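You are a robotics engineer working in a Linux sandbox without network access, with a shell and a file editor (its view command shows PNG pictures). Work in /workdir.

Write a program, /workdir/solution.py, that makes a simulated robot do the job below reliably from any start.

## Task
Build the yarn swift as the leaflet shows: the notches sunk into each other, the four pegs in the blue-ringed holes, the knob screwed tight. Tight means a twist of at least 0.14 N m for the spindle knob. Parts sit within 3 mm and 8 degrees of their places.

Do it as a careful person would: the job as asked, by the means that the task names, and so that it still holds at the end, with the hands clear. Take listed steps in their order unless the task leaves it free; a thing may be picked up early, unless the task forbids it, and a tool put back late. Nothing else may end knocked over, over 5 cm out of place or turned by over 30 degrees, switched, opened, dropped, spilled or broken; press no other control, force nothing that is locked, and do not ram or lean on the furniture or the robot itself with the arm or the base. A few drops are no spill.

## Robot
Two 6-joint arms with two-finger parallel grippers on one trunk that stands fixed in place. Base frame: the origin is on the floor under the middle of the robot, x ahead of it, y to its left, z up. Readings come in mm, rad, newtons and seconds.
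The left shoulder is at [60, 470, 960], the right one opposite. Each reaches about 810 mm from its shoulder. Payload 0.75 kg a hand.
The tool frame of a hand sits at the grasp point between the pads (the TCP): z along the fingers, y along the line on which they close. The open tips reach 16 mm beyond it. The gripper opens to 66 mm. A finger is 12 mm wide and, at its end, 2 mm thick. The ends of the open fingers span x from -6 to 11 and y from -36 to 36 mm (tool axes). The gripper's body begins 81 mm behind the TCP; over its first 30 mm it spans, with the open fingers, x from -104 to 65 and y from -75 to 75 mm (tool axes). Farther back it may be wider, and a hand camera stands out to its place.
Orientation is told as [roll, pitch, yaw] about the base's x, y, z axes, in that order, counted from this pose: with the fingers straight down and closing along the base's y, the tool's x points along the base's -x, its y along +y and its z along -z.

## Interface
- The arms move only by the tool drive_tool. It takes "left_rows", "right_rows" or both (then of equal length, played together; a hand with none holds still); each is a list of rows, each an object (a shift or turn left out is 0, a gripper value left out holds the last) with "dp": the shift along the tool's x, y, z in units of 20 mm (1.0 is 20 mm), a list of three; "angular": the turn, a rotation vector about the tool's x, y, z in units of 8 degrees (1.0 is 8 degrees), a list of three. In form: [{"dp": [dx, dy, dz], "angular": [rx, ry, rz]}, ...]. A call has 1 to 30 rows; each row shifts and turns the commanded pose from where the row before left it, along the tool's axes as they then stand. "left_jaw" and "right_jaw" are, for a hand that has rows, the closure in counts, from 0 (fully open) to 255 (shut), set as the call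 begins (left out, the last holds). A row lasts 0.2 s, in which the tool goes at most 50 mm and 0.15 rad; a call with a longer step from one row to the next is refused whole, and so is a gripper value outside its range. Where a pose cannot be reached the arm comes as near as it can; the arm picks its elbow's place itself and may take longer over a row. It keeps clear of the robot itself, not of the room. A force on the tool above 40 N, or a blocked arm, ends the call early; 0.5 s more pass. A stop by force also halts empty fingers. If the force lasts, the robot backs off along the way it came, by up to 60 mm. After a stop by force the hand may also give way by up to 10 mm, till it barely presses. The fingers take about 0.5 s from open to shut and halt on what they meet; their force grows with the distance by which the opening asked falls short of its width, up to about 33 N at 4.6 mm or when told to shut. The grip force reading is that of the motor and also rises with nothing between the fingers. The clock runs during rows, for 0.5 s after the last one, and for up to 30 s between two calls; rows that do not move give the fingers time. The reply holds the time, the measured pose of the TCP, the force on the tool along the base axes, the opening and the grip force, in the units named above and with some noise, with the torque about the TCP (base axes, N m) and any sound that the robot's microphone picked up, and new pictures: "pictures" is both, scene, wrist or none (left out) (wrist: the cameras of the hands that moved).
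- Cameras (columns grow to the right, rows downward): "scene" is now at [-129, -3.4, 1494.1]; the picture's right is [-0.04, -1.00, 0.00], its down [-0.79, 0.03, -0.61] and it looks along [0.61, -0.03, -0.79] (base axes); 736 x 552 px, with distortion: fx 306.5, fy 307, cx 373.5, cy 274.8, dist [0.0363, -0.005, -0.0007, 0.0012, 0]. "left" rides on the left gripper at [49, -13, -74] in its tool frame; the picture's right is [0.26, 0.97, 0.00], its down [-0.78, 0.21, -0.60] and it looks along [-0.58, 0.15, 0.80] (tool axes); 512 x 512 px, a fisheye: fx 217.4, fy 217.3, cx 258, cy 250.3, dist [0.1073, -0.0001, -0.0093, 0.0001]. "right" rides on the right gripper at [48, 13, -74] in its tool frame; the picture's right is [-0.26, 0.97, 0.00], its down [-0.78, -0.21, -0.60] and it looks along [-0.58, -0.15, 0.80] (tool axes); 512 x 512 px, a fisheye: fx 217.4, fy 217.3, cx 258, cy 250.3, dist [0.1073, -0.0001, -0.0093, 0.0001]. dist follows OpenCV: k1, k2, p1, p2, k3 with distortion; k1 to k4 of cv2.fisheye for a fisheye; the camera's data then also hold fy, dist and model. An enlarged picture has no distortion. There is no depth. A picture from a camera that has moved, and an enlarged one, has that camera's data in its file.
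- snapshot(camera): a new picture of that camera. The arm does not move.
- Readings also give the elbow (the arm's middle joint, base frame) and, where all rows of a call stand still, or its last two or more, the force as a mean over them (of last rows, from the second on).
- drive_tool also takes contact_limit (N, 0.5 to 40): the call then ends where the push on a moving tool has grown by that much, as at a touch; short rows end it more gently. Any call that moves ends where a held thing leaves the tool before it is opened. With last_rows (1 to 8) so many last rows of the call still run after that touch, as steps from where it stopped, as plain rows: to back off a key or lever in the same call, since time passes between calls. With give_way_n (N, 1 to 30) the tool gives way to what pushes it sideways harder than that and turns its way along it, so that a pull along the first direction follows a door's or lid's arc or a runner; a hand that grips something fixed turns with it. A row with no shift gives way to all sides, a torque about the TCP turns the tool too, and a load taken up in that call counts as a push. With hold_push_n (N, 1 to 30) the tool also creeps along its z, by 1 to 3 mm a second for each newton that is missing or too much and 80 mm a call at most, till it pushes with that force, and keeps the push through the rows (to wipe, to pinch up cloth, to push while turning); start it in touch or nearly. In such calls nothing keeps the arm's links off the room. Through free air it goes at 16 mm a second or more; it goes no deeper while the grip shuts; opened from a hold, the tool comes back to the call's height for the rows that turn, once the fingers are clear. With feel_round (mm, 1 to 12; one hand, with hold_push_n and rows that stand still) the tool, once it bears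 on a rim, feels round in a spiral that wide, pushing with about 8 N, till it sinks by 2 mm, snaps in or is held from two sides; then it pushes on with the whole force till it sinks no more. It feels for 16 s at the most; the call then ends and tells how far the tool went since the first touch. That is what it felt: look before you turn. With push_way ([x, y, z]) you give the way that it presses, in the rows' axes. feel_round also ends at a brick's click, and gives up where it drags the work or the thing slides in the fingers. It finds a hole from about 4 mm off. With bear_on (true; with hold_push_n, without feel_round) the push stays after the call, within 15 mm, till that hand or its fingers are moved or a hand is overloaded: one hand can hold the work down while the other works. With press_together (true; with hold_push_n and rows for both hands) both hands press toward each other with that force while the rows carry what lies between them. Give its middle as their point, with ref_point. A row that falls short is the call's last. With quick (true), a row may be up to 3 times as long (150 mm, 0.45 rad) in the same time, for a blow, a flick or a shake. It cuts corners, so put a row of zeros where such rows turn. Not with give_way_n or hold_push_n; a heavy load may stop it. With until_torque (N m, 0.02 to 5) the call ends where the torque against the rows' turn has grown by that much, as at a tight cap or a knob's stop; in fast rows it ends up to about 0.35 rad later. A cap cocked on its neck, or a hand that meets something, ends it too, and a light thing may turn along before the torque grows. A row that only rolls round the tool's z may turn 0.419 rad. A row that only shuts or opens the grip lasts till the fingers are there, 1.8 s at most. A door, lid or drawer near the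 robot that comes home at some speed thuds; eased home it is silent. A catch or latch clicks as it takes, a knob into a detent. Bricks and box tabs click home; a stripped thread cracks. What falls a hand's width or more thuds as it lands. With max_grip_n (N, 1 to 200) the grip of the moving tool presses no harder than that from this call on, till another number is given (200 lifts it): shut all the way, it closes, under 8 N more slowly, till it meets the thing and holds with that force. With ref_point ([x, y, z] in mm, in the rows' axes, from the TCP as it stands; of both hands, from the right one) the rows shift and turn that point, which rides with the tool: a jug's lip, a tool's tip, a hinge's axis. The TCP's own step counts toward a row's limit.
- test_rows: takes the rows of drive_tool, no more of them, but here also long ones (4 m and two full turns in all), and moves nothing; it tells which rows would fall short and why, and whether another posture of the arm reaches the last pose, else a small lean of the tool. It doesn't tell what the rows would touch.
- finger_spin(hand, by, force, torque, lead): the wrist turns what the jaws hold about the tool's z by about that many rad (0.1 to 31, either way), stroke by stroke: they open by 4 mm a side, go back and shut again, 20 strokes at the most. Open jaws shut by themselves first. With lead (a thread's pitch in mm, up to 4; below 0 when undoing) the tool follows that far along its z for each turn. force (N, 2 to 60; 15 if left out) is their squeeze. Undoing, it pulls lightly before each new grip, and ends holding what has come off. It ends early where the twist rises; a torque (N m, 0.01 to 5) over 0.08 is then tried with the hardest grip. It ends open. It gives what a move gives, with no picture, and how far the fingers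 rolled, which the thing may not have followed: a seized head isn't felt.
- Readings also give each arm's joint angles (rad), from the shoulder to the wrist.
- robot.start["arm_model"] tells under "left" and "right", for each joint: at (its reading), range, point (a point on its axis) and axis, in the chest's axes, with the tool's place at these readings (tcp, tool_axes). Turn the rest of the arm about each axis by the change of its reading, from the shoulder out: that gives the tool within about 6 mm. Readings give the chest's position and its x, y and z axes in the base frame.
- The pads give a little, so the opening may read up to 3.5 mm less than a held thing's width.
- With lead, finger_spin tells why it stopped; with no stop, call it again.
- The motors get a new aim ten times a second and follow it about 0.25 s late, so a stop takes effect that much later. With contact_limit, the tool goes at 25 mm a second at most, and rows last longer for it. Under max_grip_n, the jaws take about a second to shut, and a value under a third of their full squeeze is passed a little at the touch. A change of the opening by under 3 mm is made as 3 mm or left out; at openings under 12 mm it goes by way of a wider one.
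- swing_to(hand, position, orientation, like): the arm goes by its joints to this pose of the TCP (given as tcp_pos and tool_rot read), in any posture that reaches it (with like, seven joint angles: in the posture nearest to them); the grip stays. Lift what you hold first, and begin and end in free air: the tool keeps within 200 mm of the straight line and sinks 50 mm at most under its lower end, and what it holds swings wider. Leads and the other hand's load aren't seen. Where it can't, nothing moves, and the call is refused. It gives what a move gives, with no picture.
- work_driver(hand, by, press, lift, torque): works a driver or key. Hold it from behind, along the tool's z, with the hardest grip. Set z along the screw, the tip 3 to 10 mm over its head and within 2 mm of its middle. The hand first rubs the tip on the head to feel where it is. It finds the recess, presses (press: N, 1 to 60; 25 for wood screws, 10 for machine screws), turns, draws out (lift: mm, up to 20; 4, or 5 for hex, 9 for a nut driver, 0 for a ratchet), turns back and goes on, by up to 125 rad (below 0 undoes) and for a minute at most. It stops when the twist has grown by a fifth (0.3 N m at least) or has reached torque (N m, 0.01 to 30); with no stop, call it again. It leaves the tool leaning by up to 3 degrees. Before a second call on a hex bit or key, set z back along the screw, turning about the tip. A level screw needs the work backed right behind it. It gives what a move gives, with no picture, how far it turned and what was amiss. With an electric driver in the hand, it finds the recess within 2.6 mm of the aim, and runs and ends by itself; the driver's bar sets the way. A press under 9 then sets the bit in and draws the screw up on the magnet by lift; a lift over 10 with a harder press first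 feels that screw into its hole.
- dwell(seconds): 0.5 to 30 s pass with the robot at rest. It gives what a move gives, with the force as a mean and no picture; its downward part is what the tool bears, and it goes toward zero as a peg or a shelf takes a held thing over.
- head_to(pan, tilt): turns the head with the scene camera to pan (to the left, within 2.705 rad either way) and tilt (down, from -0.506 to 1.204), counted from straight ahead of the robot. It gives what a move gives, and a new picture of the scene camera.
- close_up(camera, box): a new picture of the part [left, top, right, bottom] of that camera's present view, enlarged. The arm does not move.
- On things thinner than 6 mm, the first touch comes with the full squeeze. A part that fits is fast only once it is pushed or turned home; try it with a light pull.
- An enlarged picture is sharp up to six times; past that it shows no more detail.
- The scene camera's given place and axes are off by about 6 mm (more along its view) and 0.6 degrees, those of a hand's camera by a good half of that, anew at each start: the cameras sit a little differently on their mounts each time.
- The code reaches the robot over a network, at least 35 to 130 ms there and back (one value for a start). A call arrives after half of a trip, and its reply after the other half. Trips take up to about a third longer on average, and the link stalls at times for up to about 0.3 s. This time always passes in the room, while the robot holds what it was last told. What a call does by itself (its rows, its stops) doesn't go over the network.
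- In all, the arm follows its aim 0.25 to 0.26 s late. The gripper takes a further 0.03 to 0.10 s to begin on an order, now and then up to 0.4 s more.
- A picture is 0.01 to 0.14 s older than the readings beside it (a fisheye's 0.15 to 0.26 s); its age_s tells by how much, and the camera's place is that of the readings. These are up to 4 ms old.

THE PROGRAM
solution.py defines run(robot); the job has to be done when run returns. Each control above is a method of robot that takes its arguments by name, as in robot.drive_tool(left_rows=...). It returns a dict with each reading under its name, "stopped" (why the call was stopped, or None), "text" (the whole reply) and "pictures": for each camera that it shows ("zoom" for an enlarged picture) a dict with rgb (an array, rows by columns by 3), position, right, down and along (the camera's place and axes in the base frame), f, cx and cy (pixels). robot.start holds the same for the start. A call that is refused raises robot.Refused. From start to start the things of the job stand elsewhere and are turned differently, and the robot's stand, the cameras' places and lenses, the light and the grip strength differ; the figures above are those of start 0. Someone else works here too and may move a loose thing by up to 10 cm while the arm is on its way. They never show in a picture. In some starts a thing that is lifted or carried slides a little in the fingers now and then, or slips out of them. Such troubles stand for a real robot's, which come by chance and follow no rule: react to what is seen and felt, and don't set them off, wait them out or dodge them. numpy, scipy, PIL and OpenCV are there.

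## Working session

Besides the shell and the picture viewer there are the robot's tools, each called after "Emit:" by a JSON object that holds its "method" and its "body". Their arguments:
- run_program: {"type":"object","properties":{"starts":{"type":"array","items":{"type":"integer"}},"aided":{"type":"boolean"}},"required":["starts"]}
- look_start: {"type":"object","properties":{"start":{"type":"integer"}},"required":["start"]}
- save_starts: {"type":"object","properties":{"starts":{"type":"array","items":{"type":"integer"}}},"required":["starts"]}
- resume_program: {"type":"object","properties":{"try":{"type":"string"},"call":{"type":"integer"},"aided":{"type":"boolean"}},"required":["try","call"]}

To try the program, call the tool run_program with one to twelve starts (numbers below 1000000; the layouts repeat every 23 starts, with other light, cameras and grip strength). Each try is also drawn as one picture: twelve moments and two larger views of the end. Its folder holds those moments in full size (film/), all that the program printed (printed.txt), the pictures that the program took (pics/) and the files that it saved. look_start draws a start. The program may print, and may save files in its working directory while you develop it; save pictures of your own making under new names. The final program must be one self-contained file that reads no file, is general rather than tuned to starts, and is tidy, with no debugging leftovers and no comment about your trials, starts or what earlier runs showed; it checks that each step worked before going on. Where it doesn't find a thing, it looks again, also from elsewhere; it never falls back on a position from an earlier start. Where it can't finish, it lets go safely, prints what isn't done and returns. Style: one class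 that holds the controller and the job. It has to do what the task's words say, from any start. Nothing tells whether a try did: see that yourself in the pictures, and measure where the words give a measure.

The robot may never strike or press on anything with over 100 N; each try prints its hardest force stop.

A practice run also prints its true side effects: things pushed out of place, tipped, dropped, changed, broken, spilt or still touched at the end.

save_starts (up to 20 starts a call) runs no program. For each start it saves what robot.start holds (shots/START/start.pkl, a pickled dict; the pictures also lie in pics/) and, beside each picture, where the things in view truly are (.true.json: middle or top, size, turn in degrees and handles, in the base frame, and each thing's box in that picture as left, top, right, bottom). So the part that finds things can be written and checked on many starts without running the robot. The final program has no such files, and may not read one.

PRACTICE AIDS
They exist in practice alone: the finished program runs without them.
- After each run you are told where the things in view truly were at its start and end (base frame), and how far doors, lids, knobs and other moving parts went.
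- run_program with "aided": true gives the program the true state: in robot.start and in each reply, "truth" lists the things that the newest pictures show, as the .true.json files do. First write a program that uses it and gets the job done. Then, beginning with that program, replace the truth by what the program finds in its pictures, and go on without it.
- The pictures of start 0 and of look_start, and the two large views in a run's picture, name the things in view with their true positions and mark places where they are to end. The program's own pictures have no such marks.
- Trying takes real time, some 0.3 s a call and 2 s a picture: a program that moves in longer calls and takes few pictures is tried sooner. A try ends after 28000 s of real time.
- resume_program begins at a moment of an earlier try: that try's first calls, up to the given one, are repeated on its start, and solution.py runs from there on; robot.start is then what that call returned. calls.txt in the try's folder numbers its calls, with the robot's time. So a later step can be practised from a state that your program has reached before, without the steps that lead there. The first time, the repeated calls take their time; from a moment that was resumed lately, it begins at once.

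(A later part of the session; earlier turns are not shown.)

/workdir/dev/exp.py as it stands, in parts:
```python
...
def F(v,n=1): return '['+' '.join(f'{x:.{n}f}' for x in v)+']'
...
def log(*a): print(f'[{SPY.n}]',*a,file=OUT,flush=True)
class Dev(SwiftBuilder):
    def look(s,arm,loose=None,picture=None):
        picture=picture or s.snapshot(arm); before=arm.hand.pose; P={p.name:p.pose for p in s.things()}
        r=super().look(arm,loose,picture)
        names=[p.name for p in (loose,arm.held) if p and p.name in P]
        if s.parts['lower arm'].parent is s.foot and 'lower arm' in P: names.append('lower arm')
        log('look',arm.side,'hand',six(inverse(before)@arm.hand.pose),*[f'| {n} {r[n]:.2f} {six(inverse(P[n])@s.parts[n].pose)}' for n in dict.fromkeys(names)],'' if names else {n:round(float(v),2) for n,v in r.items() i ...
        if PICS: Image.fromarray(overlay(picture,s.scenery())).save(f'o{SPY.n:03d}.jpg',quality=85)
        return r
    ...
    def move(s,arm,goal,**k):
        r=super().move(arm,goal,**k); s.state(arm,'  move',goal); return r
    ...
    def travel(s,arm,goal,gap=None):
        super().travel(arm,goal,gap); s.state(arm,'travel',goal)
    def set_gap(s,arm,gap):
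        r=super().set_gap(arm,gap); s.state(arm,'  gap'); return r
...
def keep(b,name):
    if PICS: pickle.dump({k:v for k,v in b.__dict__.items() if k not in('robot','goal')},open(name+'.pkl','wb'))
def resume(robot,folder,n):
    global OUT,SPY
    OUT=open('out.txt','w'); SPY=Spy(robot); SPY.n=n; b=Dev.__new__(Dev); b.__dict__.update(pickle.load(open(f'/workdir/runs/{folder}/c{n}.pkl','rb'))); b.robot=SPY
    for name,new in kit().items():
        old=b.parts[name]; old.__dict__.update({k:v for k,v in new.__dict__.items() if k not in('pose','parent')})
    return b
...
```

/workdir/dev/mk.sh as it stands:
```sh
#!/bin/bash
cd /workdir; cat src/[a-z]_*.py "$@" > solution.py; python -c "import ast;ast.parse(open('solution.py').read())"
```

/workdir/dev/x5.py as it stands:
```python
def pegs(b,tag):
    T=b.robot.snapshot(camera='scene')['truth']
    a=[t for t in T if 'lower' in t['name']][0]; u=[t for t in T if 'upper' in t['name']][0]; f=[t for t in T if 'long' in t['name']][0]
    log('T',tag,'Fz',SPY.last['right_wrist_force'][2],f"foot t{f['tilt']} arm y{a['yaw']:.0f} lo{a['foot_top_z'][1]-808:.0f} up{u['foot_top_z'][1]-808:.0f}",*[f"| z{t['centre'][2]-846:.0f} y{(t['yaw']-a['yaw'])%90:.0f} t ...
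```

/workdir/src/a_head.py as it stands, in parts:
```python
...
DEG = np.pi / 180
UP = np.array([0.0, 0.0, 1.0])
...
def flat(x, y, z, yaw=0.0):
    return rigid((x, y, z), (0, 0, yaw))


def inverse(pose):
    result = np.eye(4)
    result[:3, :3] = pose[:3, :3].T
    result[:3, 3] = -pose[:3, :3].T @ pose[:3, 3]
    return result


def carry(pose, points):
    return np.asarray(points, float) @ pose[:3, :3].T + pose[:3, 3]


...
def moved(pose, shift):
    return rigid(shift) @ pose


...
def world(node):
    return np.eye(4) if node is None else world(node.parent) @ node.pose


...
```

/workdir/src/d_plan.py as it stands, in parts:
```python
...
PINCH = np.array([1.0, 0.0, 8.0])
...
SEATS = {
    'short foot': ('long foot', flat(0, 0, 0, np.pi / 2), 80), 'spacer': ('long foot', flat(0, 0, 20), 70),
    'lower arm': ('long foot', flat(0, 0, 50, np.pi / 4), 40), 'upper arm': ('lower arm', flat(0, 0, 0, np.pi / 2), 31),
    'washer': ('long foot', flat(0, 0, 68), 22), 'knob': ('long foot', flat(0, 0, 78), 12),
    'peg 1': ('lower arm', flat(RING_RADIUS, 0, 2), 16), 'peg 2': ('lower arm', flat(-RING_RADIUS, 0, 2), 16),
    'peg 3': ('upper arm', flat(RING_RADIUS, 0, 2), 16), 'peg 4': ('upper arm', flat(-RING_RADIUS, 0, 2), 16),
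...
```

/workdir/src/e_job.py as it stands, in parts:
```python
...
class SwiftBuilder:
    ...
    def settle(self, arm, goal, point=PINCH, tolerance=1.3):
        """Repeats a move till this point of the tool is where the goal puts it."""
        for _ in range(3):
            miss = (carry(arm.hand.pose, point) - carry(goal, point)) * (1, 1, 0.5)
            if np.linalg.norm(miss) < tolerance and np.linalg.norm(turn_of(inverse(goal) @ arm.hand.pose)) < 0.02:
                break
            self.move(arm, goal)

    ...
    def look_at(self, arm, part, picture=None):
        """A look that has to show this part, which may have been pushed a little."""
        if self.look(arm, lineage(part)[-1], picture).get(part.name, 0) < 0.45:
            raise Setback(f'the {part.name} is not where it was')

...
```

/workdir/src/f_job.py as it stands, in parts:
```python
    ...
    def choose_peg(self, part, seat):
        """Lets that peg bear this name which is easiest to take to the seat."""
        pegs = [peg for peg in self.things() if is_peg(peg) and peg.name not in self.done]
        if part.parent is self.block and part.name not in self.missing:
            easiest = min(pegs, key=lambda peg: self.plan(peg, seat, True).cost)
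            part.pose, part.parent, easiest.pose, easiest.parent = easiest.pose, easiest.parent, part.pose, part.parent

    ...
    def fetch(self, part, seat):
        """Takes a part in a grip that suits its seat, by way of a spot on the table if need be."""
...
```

```bash
cd /workdir && grep "\] T " runs/038_start24/out.txt | cut -c1-200
```

```text
[329] T start Fz 0.0 foot t0 arm y-42 lo0 up0 | z3 y82 t5 | z7 y13 t7 | z9 y15 t14
[335] T peg 3 d6 at 11.1 Fz -0.6 foot t0 arm y-42 lo0 up0 | z3 y82 t5 | z7 y13 t7 | z9 y15 t14
[337] T peg 3 d12 at 6.2 Fz 1.5 foot t0 arm y-42 lo0 up0 | z3 y82 t5 | z7 y13 t7 | z9 y15 t14
[339] T peg 3 d18 at -4.5 Fz 0.9 foot t0 arm y-42 lo0 up0 | z3 y82 t5 | z7 y13 t7 | z9 y15 t14
[341] T peg 3 d24 at -6.9 Fz 1.6 foot t0 arm y-42 lo0 up0 | z3 y82 t5 | z7 y13 t7 | z9 y15 t14
[343] T peg 3 d30 at -11.8 Fz 3.2 foot t0 arm y-42 lo0 up4 | z3 y82 t5 | z7 y13 t7 | z7 y15 t13
[345] T peg 3 d36 at -13.2 Fz 4.9 foot t0 arm y-42 lo0 up7 | z3 y81 t5 | z7 y13 t7 | z5 y15 t12
[347] T peg 3 d42 at -17.8 Fz 5.2 foot t0 arm y-42 lo0 up4 | z3 y82 t5 | z7 y13 t7 | z6 y15 t14
[349] T peg 3 d48 at -20.2 Fz 9.1 foot t0 arm y-42 lo0 up9 | z3 y81 t5 | z7 y13 t7 | z4 y15 t13
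[351] T peg 3 d54 at -36.1 Fz 1.4 foot t0 arm y-42 lo0 up0 | z3 y82 t5 | z7 y13 t7 | z8 y15 t18
[353] T peg 3 d36 at -18.1 Fz -1.0 foot t0 arm y-42 lo0 up0 | z3 y82 t4 | z7 y13 t7 | z8 y15 t18
[355] T peg 3 d24 at -10.7 Fz -2.6 foot t0 arm y-42 lo0 up0 | z3 y82 t4 | z7 y13 t7 | z8 y15 t18
[357] T peg 3 d18 at -4.4 Fz -2.4 foot t0 arm y-42 lo0 up0 | z3 y82 t4 | z7 y13 t7 | z8 y15 t18
[359] T peg 3 d12 at 1.2 Fz -1.3 foot t0 arm y-42 lo0 up0 | z3 y82 t4 | z7 y13 t7 | z8 y15 t18
[361] T peg 3 d0 at 16.0 Fz -2.0 foot t0 arm y-42 lo0 up0 | z3 y82 t4 | z7 y13 t7 | z8 y15 t18
[363] T peg 3 d-20 at 39.4 Fz -1.7 foot t0 arm y-42 lo0 up0 | z3 y82 t4 | z7 y13 t7 | z8 y15 t18
[371] T peg 2 d6 at 11.7 Fz 1.8 foot t0 arm y-42 lo0 up0 | z3 y82 t4 | z7 y13 t7 | z8 y15 t18
[373] T peg 2 d12 at 5.8 Fz 0.8 foot t0 arm y-42 lo0 up0 | z3 y82 t4 | z7 y13 t7 | z8 y15 t18
[375] T peg 2 d18 at 1.6 Fz 2.6 foot t0 arm y-42 lo1 up1 | z4 y82 t4 | z6 y13 t7 | z8 y15 t18
[377] T peg 2 d24 at -2.2 Fz 6.3 foot t0 arm y-42 lo8 up2 | z9 y82 t2 | z2 y13 t5 | z9 y16 t18
[379] T peg 2 d30 at -3.6 Fz 9.4 foot t0 arm y-42 lo10 up2 | z10 y81 t1 | z1 y13 t5 | z9 y16 t18
[381] T peg 2 d36 at -15.4 Fz 4.2 foot t0 arm y-42 lo6 up2 | z7 y81 t3 | z3 y15 t7 | z9 y15 t18
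[383] T peg 2 d42 at -23.0 Fz 3.3 foot t0 arm y-44 lo0 up0 | z3 y81 t4 | z6 y15 t9 | z8 y15 t19
[385] T peg 2 d48 at -27.0 Fz 4.1 foot t0 arm y-45 lo0 up0 | z3 y82 t4 | z6 y16 t9 | z8 y16 t19
[387] T peg 2 d54 at -32.7 Fz 4.8 foot t0 arm y-45 lo1 up0 | z3 y82 t4 | z6 y16 t9 | z8 y16 t19
[389] T peg 2 d36 at -19.4 Fz -2.0 foot t0 arm y-44 lo5 up2 | z0 y81 t6 | z10 y15 t10 | z8 y15 t19
[391] T peg 2 d24 at -8.5 Fz -3.1 foot t0 arm y-45 lo1 up1 | z2 y82 t5 | z7 y16 t9 | z8 y16 t19
[393] T peg 2 d18 at -1.4 Fz -2.8 foot t0 arm y-45 lo0 up0 | z3 y82 t4 | z7 y16 t9 | z8 y16 t19
[395] T peg 2 d12 at 5.2 Fz -2.1 foot t0 arm y-45 lo0 up0 | z3 y82 t4 | z7 y16 t9 | z8 y16 t19
[397] T peg 2 d0 at 15.9 Fz -1.9 foot t0 arm y-45 lo0 up0 | z3 y82 t4 | z7 y16 t9 | z8 y16 t19
[399] T peg 2 d-20 at 36.4 Fz -2.0 foot t0 arm y-45 lo0 up0 | z3 y82 t4 | z7 y16 t9 | z8 y16 t19
```

```bash
cd /workdir && for s in 25 41; do echo == $s; sed -n '/STEP peg 1/,$p' runs/035_start$s/out.txt | grep -E "STEP|SETBACK|RELEASE|TWIST|locate (peg|post).* (lower|upper|long)| h \[|SURVEY" | sed -E 's/move .* h /h /; s/ at \[.*//' | cut -c1-110 | awk '/ h \[/{printf "%s %s %s;", $3,$4,$5; next} {print}' | head -42; done
```

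```text
== 25
[315] STEP peg 1 t 640.2
[-1.2 -1.0 -0.1;[1.7 0.4 18.5];[0.6 1.5 20.2];[0.1 -0.2 20.1];[0.8 -0.6 9.4];[0.5 0.0 0.1];[333] RELEASE peg 1 [-0.3 0.3 0.1 0.3 -0.3 134.9]
[336]   locate peg 1 lower arm [1.00 78.00] [-0.3 0.1 -0.4 0.0 -0.2 0.0]
[336] STEP peg 2 t 682.3
[-0.3 -0.4 -0.6;[0.8 3.2 18.9];[-0.0 -0.3 19.5];[-2.6 -0.4 12.1];[-4.1 -1.3 9.7];[-4.3 -2.9 22.2];[-0.6 -0.3 19.3];[0.0 -0.7 10.8];[-1.0 -1.1 3.5];[-1.0 -1.3 -0.5];[359] RELEASE peg 2 [0.2 -1.6 -0.5 -0.2 -0.0 44.9]
[362]   locate peg 2 lower arm [0.75 84.00] [0.4 -0.2 1.3 -0.1 -0.2 0.0]
[362] STEP peg 3 t 727.3
[0.7 -1.0 -0.2;[0.3 -1.0 20.1];[-0.9 0.5 20.6];[-0.5 0.1 20.5];[0.7 0.3 11.8];[0.8 0.4 3.0];[0.8 0.1 -2.1];[383] RELEASE peg 3 [-0.6 0.5 -2.1 0.1 -0.0 134.9]
[386]   locate peg 3 upper arm [0.04 73.00] [0.0 -0.2 8.6 0.8 0.0 0.0]
[386] SETBACK Setback('the peg 3 does not sit in its place')
[392]   locate peg 1 lower arm [0.00 51.00] [-0.0 -0.0 21.0 0.0 -0.0 -0.0]
[392]   locate peg 2 lower arm [0.09 46.00] [0.1 0.3 -1.5 -0.8 0.1 0.0]
[392]   locate peg 3 upper arm [0.19 37.00] [0.0 -0.1 3.3 0.0 0.1 0.0]
[392]   locate peg 3 upper arm [0.23 40.00] [-0.0 0.1 4.8 0.3 -0.4 0.0]
[392] SURVEY missing {'peg 3', 'peg 2', 'peg 1'} cpu 55
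[395]   locate peg 1 lower arm [0.00 0.00] [0.0 0.0 0.0 0.0 0.0 0.0]
[395]   locate peg 2 lower arm [0.00 0.00] [0.0 0.0 0.0 0.0 0.0 0.0]
[395]   locate peg 3 upper arm [0.00 0.00] [0.0 0.0 0.0 0.0 0.0 0.0]
[395]   locate peg 3 upper arm [0.00 0.00] [0.0 0.0 0.0 0.0 0.0 0.0]
[397]   locate peg 1 lower arm [0.00 0.00] [0.0 0.0 0.0 0.0 0.0 0.0]
[397]   locate peg 2 lower arm [0.12 42.00] [-0.1 -0.0 21.0 0.1 -0.4 0.0]
[397]   locate peg 3 upper arm [0.04 24.00] [-0.1 0.0 -21.0 -0.1 -0.4 0.0]
[397]   locate peg 3 upper arm [0.04 26.00] [0.0 -0.1 -21.0 0.4 0.2 0.0]
[399]   locate peg 1 lower arm [0.00 0.00] [0.0 0.0 0.0 0.0 0.0 0.0]
[399]   locate peg 2 lower arm [0.00 0.00] [0.0 0.0 0.0 0.0 0.0 0.0]
[399]   locate peg 3 upper arm [0.00 0.00] [0.0 0.0 0.0 0.0 0.0 0.0]
[399]   locate peg 3 upper arm [0.00 0.00] [0.0 0.0 0.0 0.0 0.0 0.0]
[401]   locate peg 1 lower arm [0.00 0.00] [0.0 0.0 0.0 0.0 0.0 0.0]
[401]   locate peg 2 lower arm [0.00 0.00] [0.0 0.0 0.0 0.0 0.0 0.0]
[401]   locate peg 3 upper arm [0.00 0.00] [0.0 0.0 0.0 0.0 0.0 0.0]
[401]   locate peg 3 upper arm [0.00 0.00] [0.0 0.0 0.0 0.0 0.0 0.0]
[404]   locate peg 1 lower arm [0.00 0.00] [0.0 0.0 0.0 0.0 0.0 0.0]
[404]   locate peg 2 lower arm [0.00 2.00] [0.0 0.0 -12.0 0.0 0.0 0.0]
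[404]   locate peg 3 upper arm [0.00 0.00] [0.0 0.0 0.0 0.0 0.0 0.0]
[404]   locate peg 3 upper arm [0.00 0.00] [0.0 0.0 0.0 0.0 0.0 0.0]
[406]   locate peg 1 lower arm [0.05 43.00] [-0.0 -0.0 16.6 0.0 -0.0 0.0]
[406]   locate peg 2 lower arm [0.23 44.00] [-0.5 0.2 14.8 -0.4 -1.9 0.0]
[406]   locate peg 3 upper arm [0.00 0.00] [0.0 0.0 0.0 0.0 0.0 0.0]
[406]   locate peg 3 upper arm [0.00 0.00] [0.0 0.0 0.0 0.0 0.0 0.0]
[408]   locate peg 1 lower arm [0.00 0.00] [0.0 0.0 0.0 0.0 0.0 0.0]
[408]   locate peg 2 lower arm [0.05 57.00] [0.1 -0.1 -0.4 0.4 0.4 0.0]
[408]   locate peg 3 upper arm [0.00 0.00] [0.0 0.0 0.0 0.0 0.0 0.0]
== 41
[290] STEP peg 1 t 558.6
[-3.4 0.9 -0.7;[-0.9 -0.3 20.8];[-0.6 1.1 19.1];[-0.3 0.4 19.9];[-0.5 -1.2 13.0];[-0.1 -0.8 5.8];[0.0 -1.2 -0.6];[308] RELEASE peg 1 [0.7 0.9 -0.6 0.0 -0.3 144.0]
[311]   locate peg 1 lower arm [1.00 74.00] [0.1 -0.2 -0.3 0.2 -0.3 -0.0]
[311] STEP peg 2 t 589.1
[0.1 -0.3 0.1;[0.6 -0.4 20.1];[0.2 0.0 9.8];[-0.4 -0.0 0.4];[326] RELEASE peg 2 [0.3 -0.3 0.4 -0.1 0.4 135.1]
[329]   locate peg 2 lower arm [0.97 69.00] [0.1 -0.1 -0.6 -0.1 -0.4 0.0]
[329] STEP peg 3 t 620.5
[1.4 0.3 1.3;[-0.3 -0.4 17.8];[0.7 -0.7 20.9];[0.2 0.7 21.1];[1.0 0.6 21.0];[0.1 0.7 12.4];[-0.3 0.1 3.3];[-0.4 -0.4 -1.8];[348] RELEASE peg 3 [0.1 -0.6 -1.8 -0.1 0.0 45.1]
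[351]   locate peg 3 upper arm [0.91 79.00] [-0.1 -0.3 0.1 -0.1 0.2 -0.0]
[351] STEP peg 4 t 661.0
[-1.7 1.3 0.5;[0.2 1.2 20.7];[0.2 0.9 18.6];[0.5 -0.1 18.7];[-0.7 0.7 9.7];[0.2 0.2 -1.2];[370] RELEASE peg 4 [0.3 -0.0 -1.2 -0.0 0.0 -45.0]
[373]   locate peg 4 upper arm [0.72 85.00] [-0.6 0.3 2.4 1.3 -1.8 0.0]
[373] STEP post t 702.9
[-1.2 1.9 0.9;[-0.6 -0.2 20.2];[-0.2 -0.0 12.0];[-0.0 -0.7 3.6];[-0.3 -1.0 0.2];[388] RELEASE post [0.3 1.0 0.2 -0.1 0.2 -180.0]
[391]   locate post long foot [1.00 55.00] [-0.0 -0.1 -0.6 0.1 -0.4 -0.0]
[391] STEP final check t 733.3
[397]   locate peg 1 lower arm [0.60 48.00] [0.1 -0.5 0.6 1.9 0.3 -0.0]
[397]   locate peg 3 upper arm [0.10 52.00] [0.2 0.1 2.9 -0.1 0.2 0.0]
[397]   locate peg 4 upper arm [0.20 56.00] [-0.6 -0.3 2.7 0.7 -1.0 0.0]
[397] SURVEY missing {'peg 3', 'peg 4'} cpu 59
[397]   locate post long foot [1.00 36.00] [-0.1 -0.1 -2.1 0.2 -0.6 -0.0]
[397]   locate peg 1 lower arm [0.61 49.00] [-0.1 0.2 0.1 0.8 0.2 -0.0]
[397]   locate peg 2 lower arm [0.56 27.00] [0.2 0.3 0.6 0.0 -0.8 0.0]
[397] SETBACK Setback('the peg 3 has left its place')
[401]   locate peg 1 lower arm [0.52 52.00] [0.2 -0.3 -0.7 1.8 0.7 0.0]
[401]   locate peg 2 lower arm [0.48 29.00] [0.2 0.3 0.6 0.2 -0.7 0.0]
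[401]   locate peg 3 upper arm [0.08 52.00] [0.2 -0.0 2.8 0.1 0.2 -0.0]
[401]   locate peg 3 upper arm [0.10 52.00] [0.0 0.2 1.5 -0.3 -0.0 -0.0]
[401]   locate peg 4 upper arm [0.23 57.00] [-0.5 -0.3 2.6 0.6 -1.4 -0.0]
[401] SURVEY missing {'peg 3', 'peg 4', 'peg 1', 'peg 2'} cpu 65
[404]   locate peg 1 lower arm [0.00 0.00] [0.0 0.0 0.0 0.0 0.0 0.0]
[404]   locate peg 2 lower arm [0.00 0.00] [0.0 0.0 0.0 0.0 0.0 0.0]
[404]   locate peg 3 upper arm [0.00 0.00] [0.0 0.0 0.0 0.0 0.0 0.0]
[404]   locate peg 3 upper arm [0.00 0.00] [0.0 0.0 0.0 0.0 0.0 0.0]
[404]   locate peg 4 upper arm [0.47 8.00] [-0.2 0.3 4.0 -0.3 -0.2 0.0]
[406]   locate peg 1 lower arm [0.57 35.00] [0.5 0.6 0.5 -1.3 1.3 0.0]
[406]   locate peg 2 lower arm [0.27 33.00] [0.2 -0.0 6.9 0.1 0.0 -0.0]
[406]   locate peg 3 upper arm [0.04 28.00] [0.0 0.0 -13.5 -0.1 0.1 0.0]
[406]   locate peg 3 upper arm [0.04 28.00] [0.0 0.0 -12.0 -0.1 0.0 -0.0]
[406]   locate peg 4 upper arm [0.54 41.00] [-0.2 -0.0 4.1 -0.0 -0.0 -0.0]
[408]   locate peg 1 lower arm [0.18 38.00] [0.2 0.2 1.9 -0.0 0.0 0.0]
[408]   locate peg 2 lower arm [0.00 0.00] [0.0 0.0 0.0 0.0 0.0 0.0]
```

```bash
cd /workdir && cat > dev/x6.py <<'E'
def run(robot):
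    b=resume(robot,'035_start24',306); arm=b.arms[1]; p=b.parts['peg 3']
    parent,seat,entry=SEATS['peg 3']; parent=b.parts[parent]
    b.choose_peg(p,world(parent)@seat); b.fetch(p,world(parent)@seat)
    seat=seat@flat(0,0,0,135*DEG)
    goal=lambda h: world(parent)@moved(seat,h*UP)@inverse(p.pose)
    now=lambda: F((inverse(world(parent)@seat)@world(p))[:3,3])
    b.travel(arm,goal(36)); b.look_at(arm,parent); b.move(arm,goal(20),step=5); b.look(arm); b.settle(arm,goal(20),carry(p.pose,(0,0,0)),0.7)
    keep(b,f'c{SPY.n}'); log('KEPT')
    b.move(arm,goal(11),step=4,free=False); pegs(b,'in '+now())
    for h in (3,3,5,2,8,4,1,1,0,0,-1,-1,-2,-2,-3):
        b.move(arm,goal(h+5),step=4,free=False); b.move(arm,goal(h),step=4,free=False); pegs(b,f'h{h} '+now())
        grip=p.pose; arm.held=None; b.set_gap(arm,24); pegs(b,'   open')
        T=SPY.truth
        if max(t['centre'][2] for t in T if 'skein' in t['name'])>847: break
        b.move(arm,goal(0.5),step=4); b.settle(arm,goal(0.5),PINCH,0.8); b.set_gap(arm,0); pegs(b,'   shut '+now())
        p.pose=inverse(arm.hand.pose)@world(parent)@seat; arm.held=p; arm.hold=p.pose
        b.move(arm,goal(5),step=4,free=False); b.look(arm)
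E
dev/mk.sh dev/exp.py dev/x5.py dev/x6.py
```

```text
(no output)
```

Emit:
{"method": "resume_program", "body": {"try": "035_start24", "call": 306, "aided": true}}

```text
start 24: the program crashed; ended at 698 s after 95 calls; force stops 0; side effects: sw peg3 is still touched; picture: runs/039_start24/film.png
truly, at the start (base frame, mm): long swift foot middle [437.0, -93.0, 785.0], turned -14.0 degrees; short swift foot middle [452.0, 125.0, 750.0], turned -19.0 degrees; tall spacer middle [605.0, -222.0, 755.0], turned -146.0 degrees; lower swift arm middle [490.0, 446.0, 749.0], turned 125.0 degrees; upper swift arm middle [506.0, 270.0, 749.0], turned 1.0 degrees; nylon washer middle [367.0, -406.0, 745.0], turned 141.0 degrees; skein peg middle [601.0, -315.0, 802.0], turned -96.0 degrees; skein peg middle [597.0, -358.0, 802.0], turned -96.0 degrees; skein peg middle [593.0, -401.0, 802.0], turned -96.0 degrees; skein peg middle [588.0, -444.0, 802.0], turned -96.0 degrees; yarn guide post middle [584.0, -486.0, 810.0], turned -96.0 degrees; spindle knob middle [451.0, -378.0, 751.0], turned 118.0 degrees; peg block middle [593.0, -401.0, 752.0], turned -96.0 degrees
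truly, at the end (base frame, mm): long swift foot middle [362.0, -67.0, 785.0], turned -85.0 degrees; short swift foot middle [359.0, -27.0, 750.0], turned 5.0 degrees; tall spacer middle [359.0, -27.0, 775.0], turned -154.0 degrees; lower swift arm middle [359.0, -26.0, 799.0], turned -41.0 degrees; upper swift arm middle [359.0, -26.0, 799.0], turned 51.0 degrees; nylon washer middle [359.0, -27.0, 813.0], turned 71.0 degrees; skein peg middle [445.0, -96.0, 847.0], turned -111.0 degrees; skein peg middle [275.0, 40.0, 847.0], turned 34.0 degrees; skein peg middle [431.0, 61.0, 846.0], turned 27.0 degrees; skein peg middle [588.0, -444.0, 802.0], turned -96.0 degrees; spindle knob middle [359.0, -27.0, 830.0], turned -56.0 degrees; swift leaflet middle [783.0, -170.0, 873.0], turned -101.0 degrees
Traceback (most recent call last):
  File "solution.py", line 1845, in run
    b.move(arm,goal(5),step=4,free=False); b.look(arm)
    ~~~~~~^^^^^^^^^^^^^^^^^^^^^^^^^^^^^^^
  File "solution.py", line 1766, in move
    r=super().move(arm,goal,**k); s.state(arm,'  move',goal); return r
  File "solution.py", line 963, in move
    self.drive(arm, [readings_for(arm, pose) for pose in between(arm.hand.pose, goal, step)], free=free)
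    ~~~~~~~~~~^^^^^^^^^^^^^^^^^^^^^^^^^^^^^^^^^^^^^^^^^^^^^^^^^^^^^^^^^^^^^^^^^^^^^^^^^^^^^^^^^^^^^^^^^^
  File "solution.py", line 956, in drive
    if self.lead(arm, commands, gap):
       ~~~~~~~~~^^^^^^^^^^^^^^^^^^^^
  File "solution.py", line 938, in lead
    raise Setback(f'the {part.name} has slipped out of the fingers')
<run_path>.Setback: the peg 3 has slipped out of the fingers
```

```bash
cd /workdir && grep -E "\] T |KEPT" runs/039_start24/out.txt | cut -c1-200
```

```text
[322] KEPT
[324] T in [-0.0 -0.7 11.2] Fz 1.9 foot t0 arm y-39 lo0 up0 | z0 y45 t0 | z1 y45 t0 | z12 y45 t1
[327] T h3 [-0.1 -1.1 4.7] Fz 2.1 foot t0 arm y-39 lo0 up7 | z0 y45 t0 | z1 y46 t0 | z6 y45 t1
[329] T    open Fz -0.5 foot t0 arm y-45 lo0 up0 | z1 y20 t4 | z1 y75 t6 | z1 y75 t4
[333] T    shut [-0.3 1.0 1.0] Fz -0.1 foot t0 arm y-40 lo0 up1 | z1 y20 t4 | z1 y75 t6 | z1 y72 t4
[338] T h3 [-2.6 2.4 2.1] Fz -1.1 foot t0 arm y-42 lo0 up7 | z1 y20 t4 | z1 y75 t6 | z6 y71 t3
[340] T    open Fz 0.3 foot t0 arm y-42 lo0 up0 | z1 y20 t4 | z1 y75 t6 | z1 y71 t1
[346] T    shut [-0.6 0.4 0.4] Fz 0.6 foot t0 arm y-42 lo0 up2 | z1 y20 t4 | z1 y75 t6 | z0 y72 t1
[351] T h5 [-0.1 0.1 3.4] Fz -1.1 foot t0 arm y-41 lo0 up6 | z1 y20 t4 | z1 y75 t6 | z6 y71 t1
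[353] T    open Fz -1.5 foot t0 arm y-41 lo0 up0 | z1 y20 t4 | z1 y75 t6 | z1 y71 t1
[357] T    shut [0.4 0.7 0.1] Fz -0.3 foot t0 arm y-41 lo0 up0 | z1 y20 t4 | z1 y75 t6 | z1 y71 t1
[362] T h2 [0.3 0.7 2.4] Fz -1.4 foot t0 arm y-41 lo0 up7 | z1 y20 t4 | z1 y75 t6 | z6 y70 t2
[364] T    open Fz -0.1 foot t0 arm y-41 lo0 up0 | z1 y20 t4 | z1 y75 t6 | z1 y70 t0
[367] T    shut [-0.1 -1.3 -1.7] Fz 0.8 foot t0 arm y-41 lo0 up1 | z1 y20 t4 | z1 y75 t6 | z1 y71 t0
[372] T h8 [0.8 1.2 5.6] Fz -3.3 foot t1 arm y-41 lo2 up12 | z3 y20 t3 | z2 y75 t7 | z10 y71 t2
[374] T    open Fz 0.3 foot t0 arm y-41 lo0 up0 | z1 y20 t4 | z1 y75 t6 | z1 y71 t2
[377] T    shut [0.1 0.6 0.5] Fz 1.4 foot t0 arm y-40 lo0 up1 | z1 y20 t4 | z1 y75 t6 | z1 y70 t2
[382] T h4 [-0.2 0.3 2.7] Fz -1.9 foot t0 arm y-41 lo0 up8 | z1 y20 t3 | z1 y75 t6 | z7 y70 t2
[384] T    open Fz -1.1 foot t0 arm y-41 lo0 up0 | z1 y20 t4 | z1 y75 t6 | z1 y70 t1
[387] T    shut [-0.2 -0.3 0.2] Fz 0.1 foot t0 arm y-41 lo0 up1 | z1 y20 t4 | z1 y75 t6 | z1 y70 t1
[392] T h1 [-1.0 -0.7 1.5] Fz 1.1 foot t0 arm y-41 lo0 up5 | z1 y20 t4 | z1 y75 t6 | z5 y69 t2
[394] T    open Fz 0.6 foot t0 arm y-41 lo0 up0 | z1 y20 t4 | z1 y75 t6 | z1 y69 t0
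[400] T    shut [0.5 0.1 -0.0] Fz 0.0 foot t0 arm y-41 lo0 up3 | z1 y20 t4 | z1 y75 t6 | z-1 y68 t5
```

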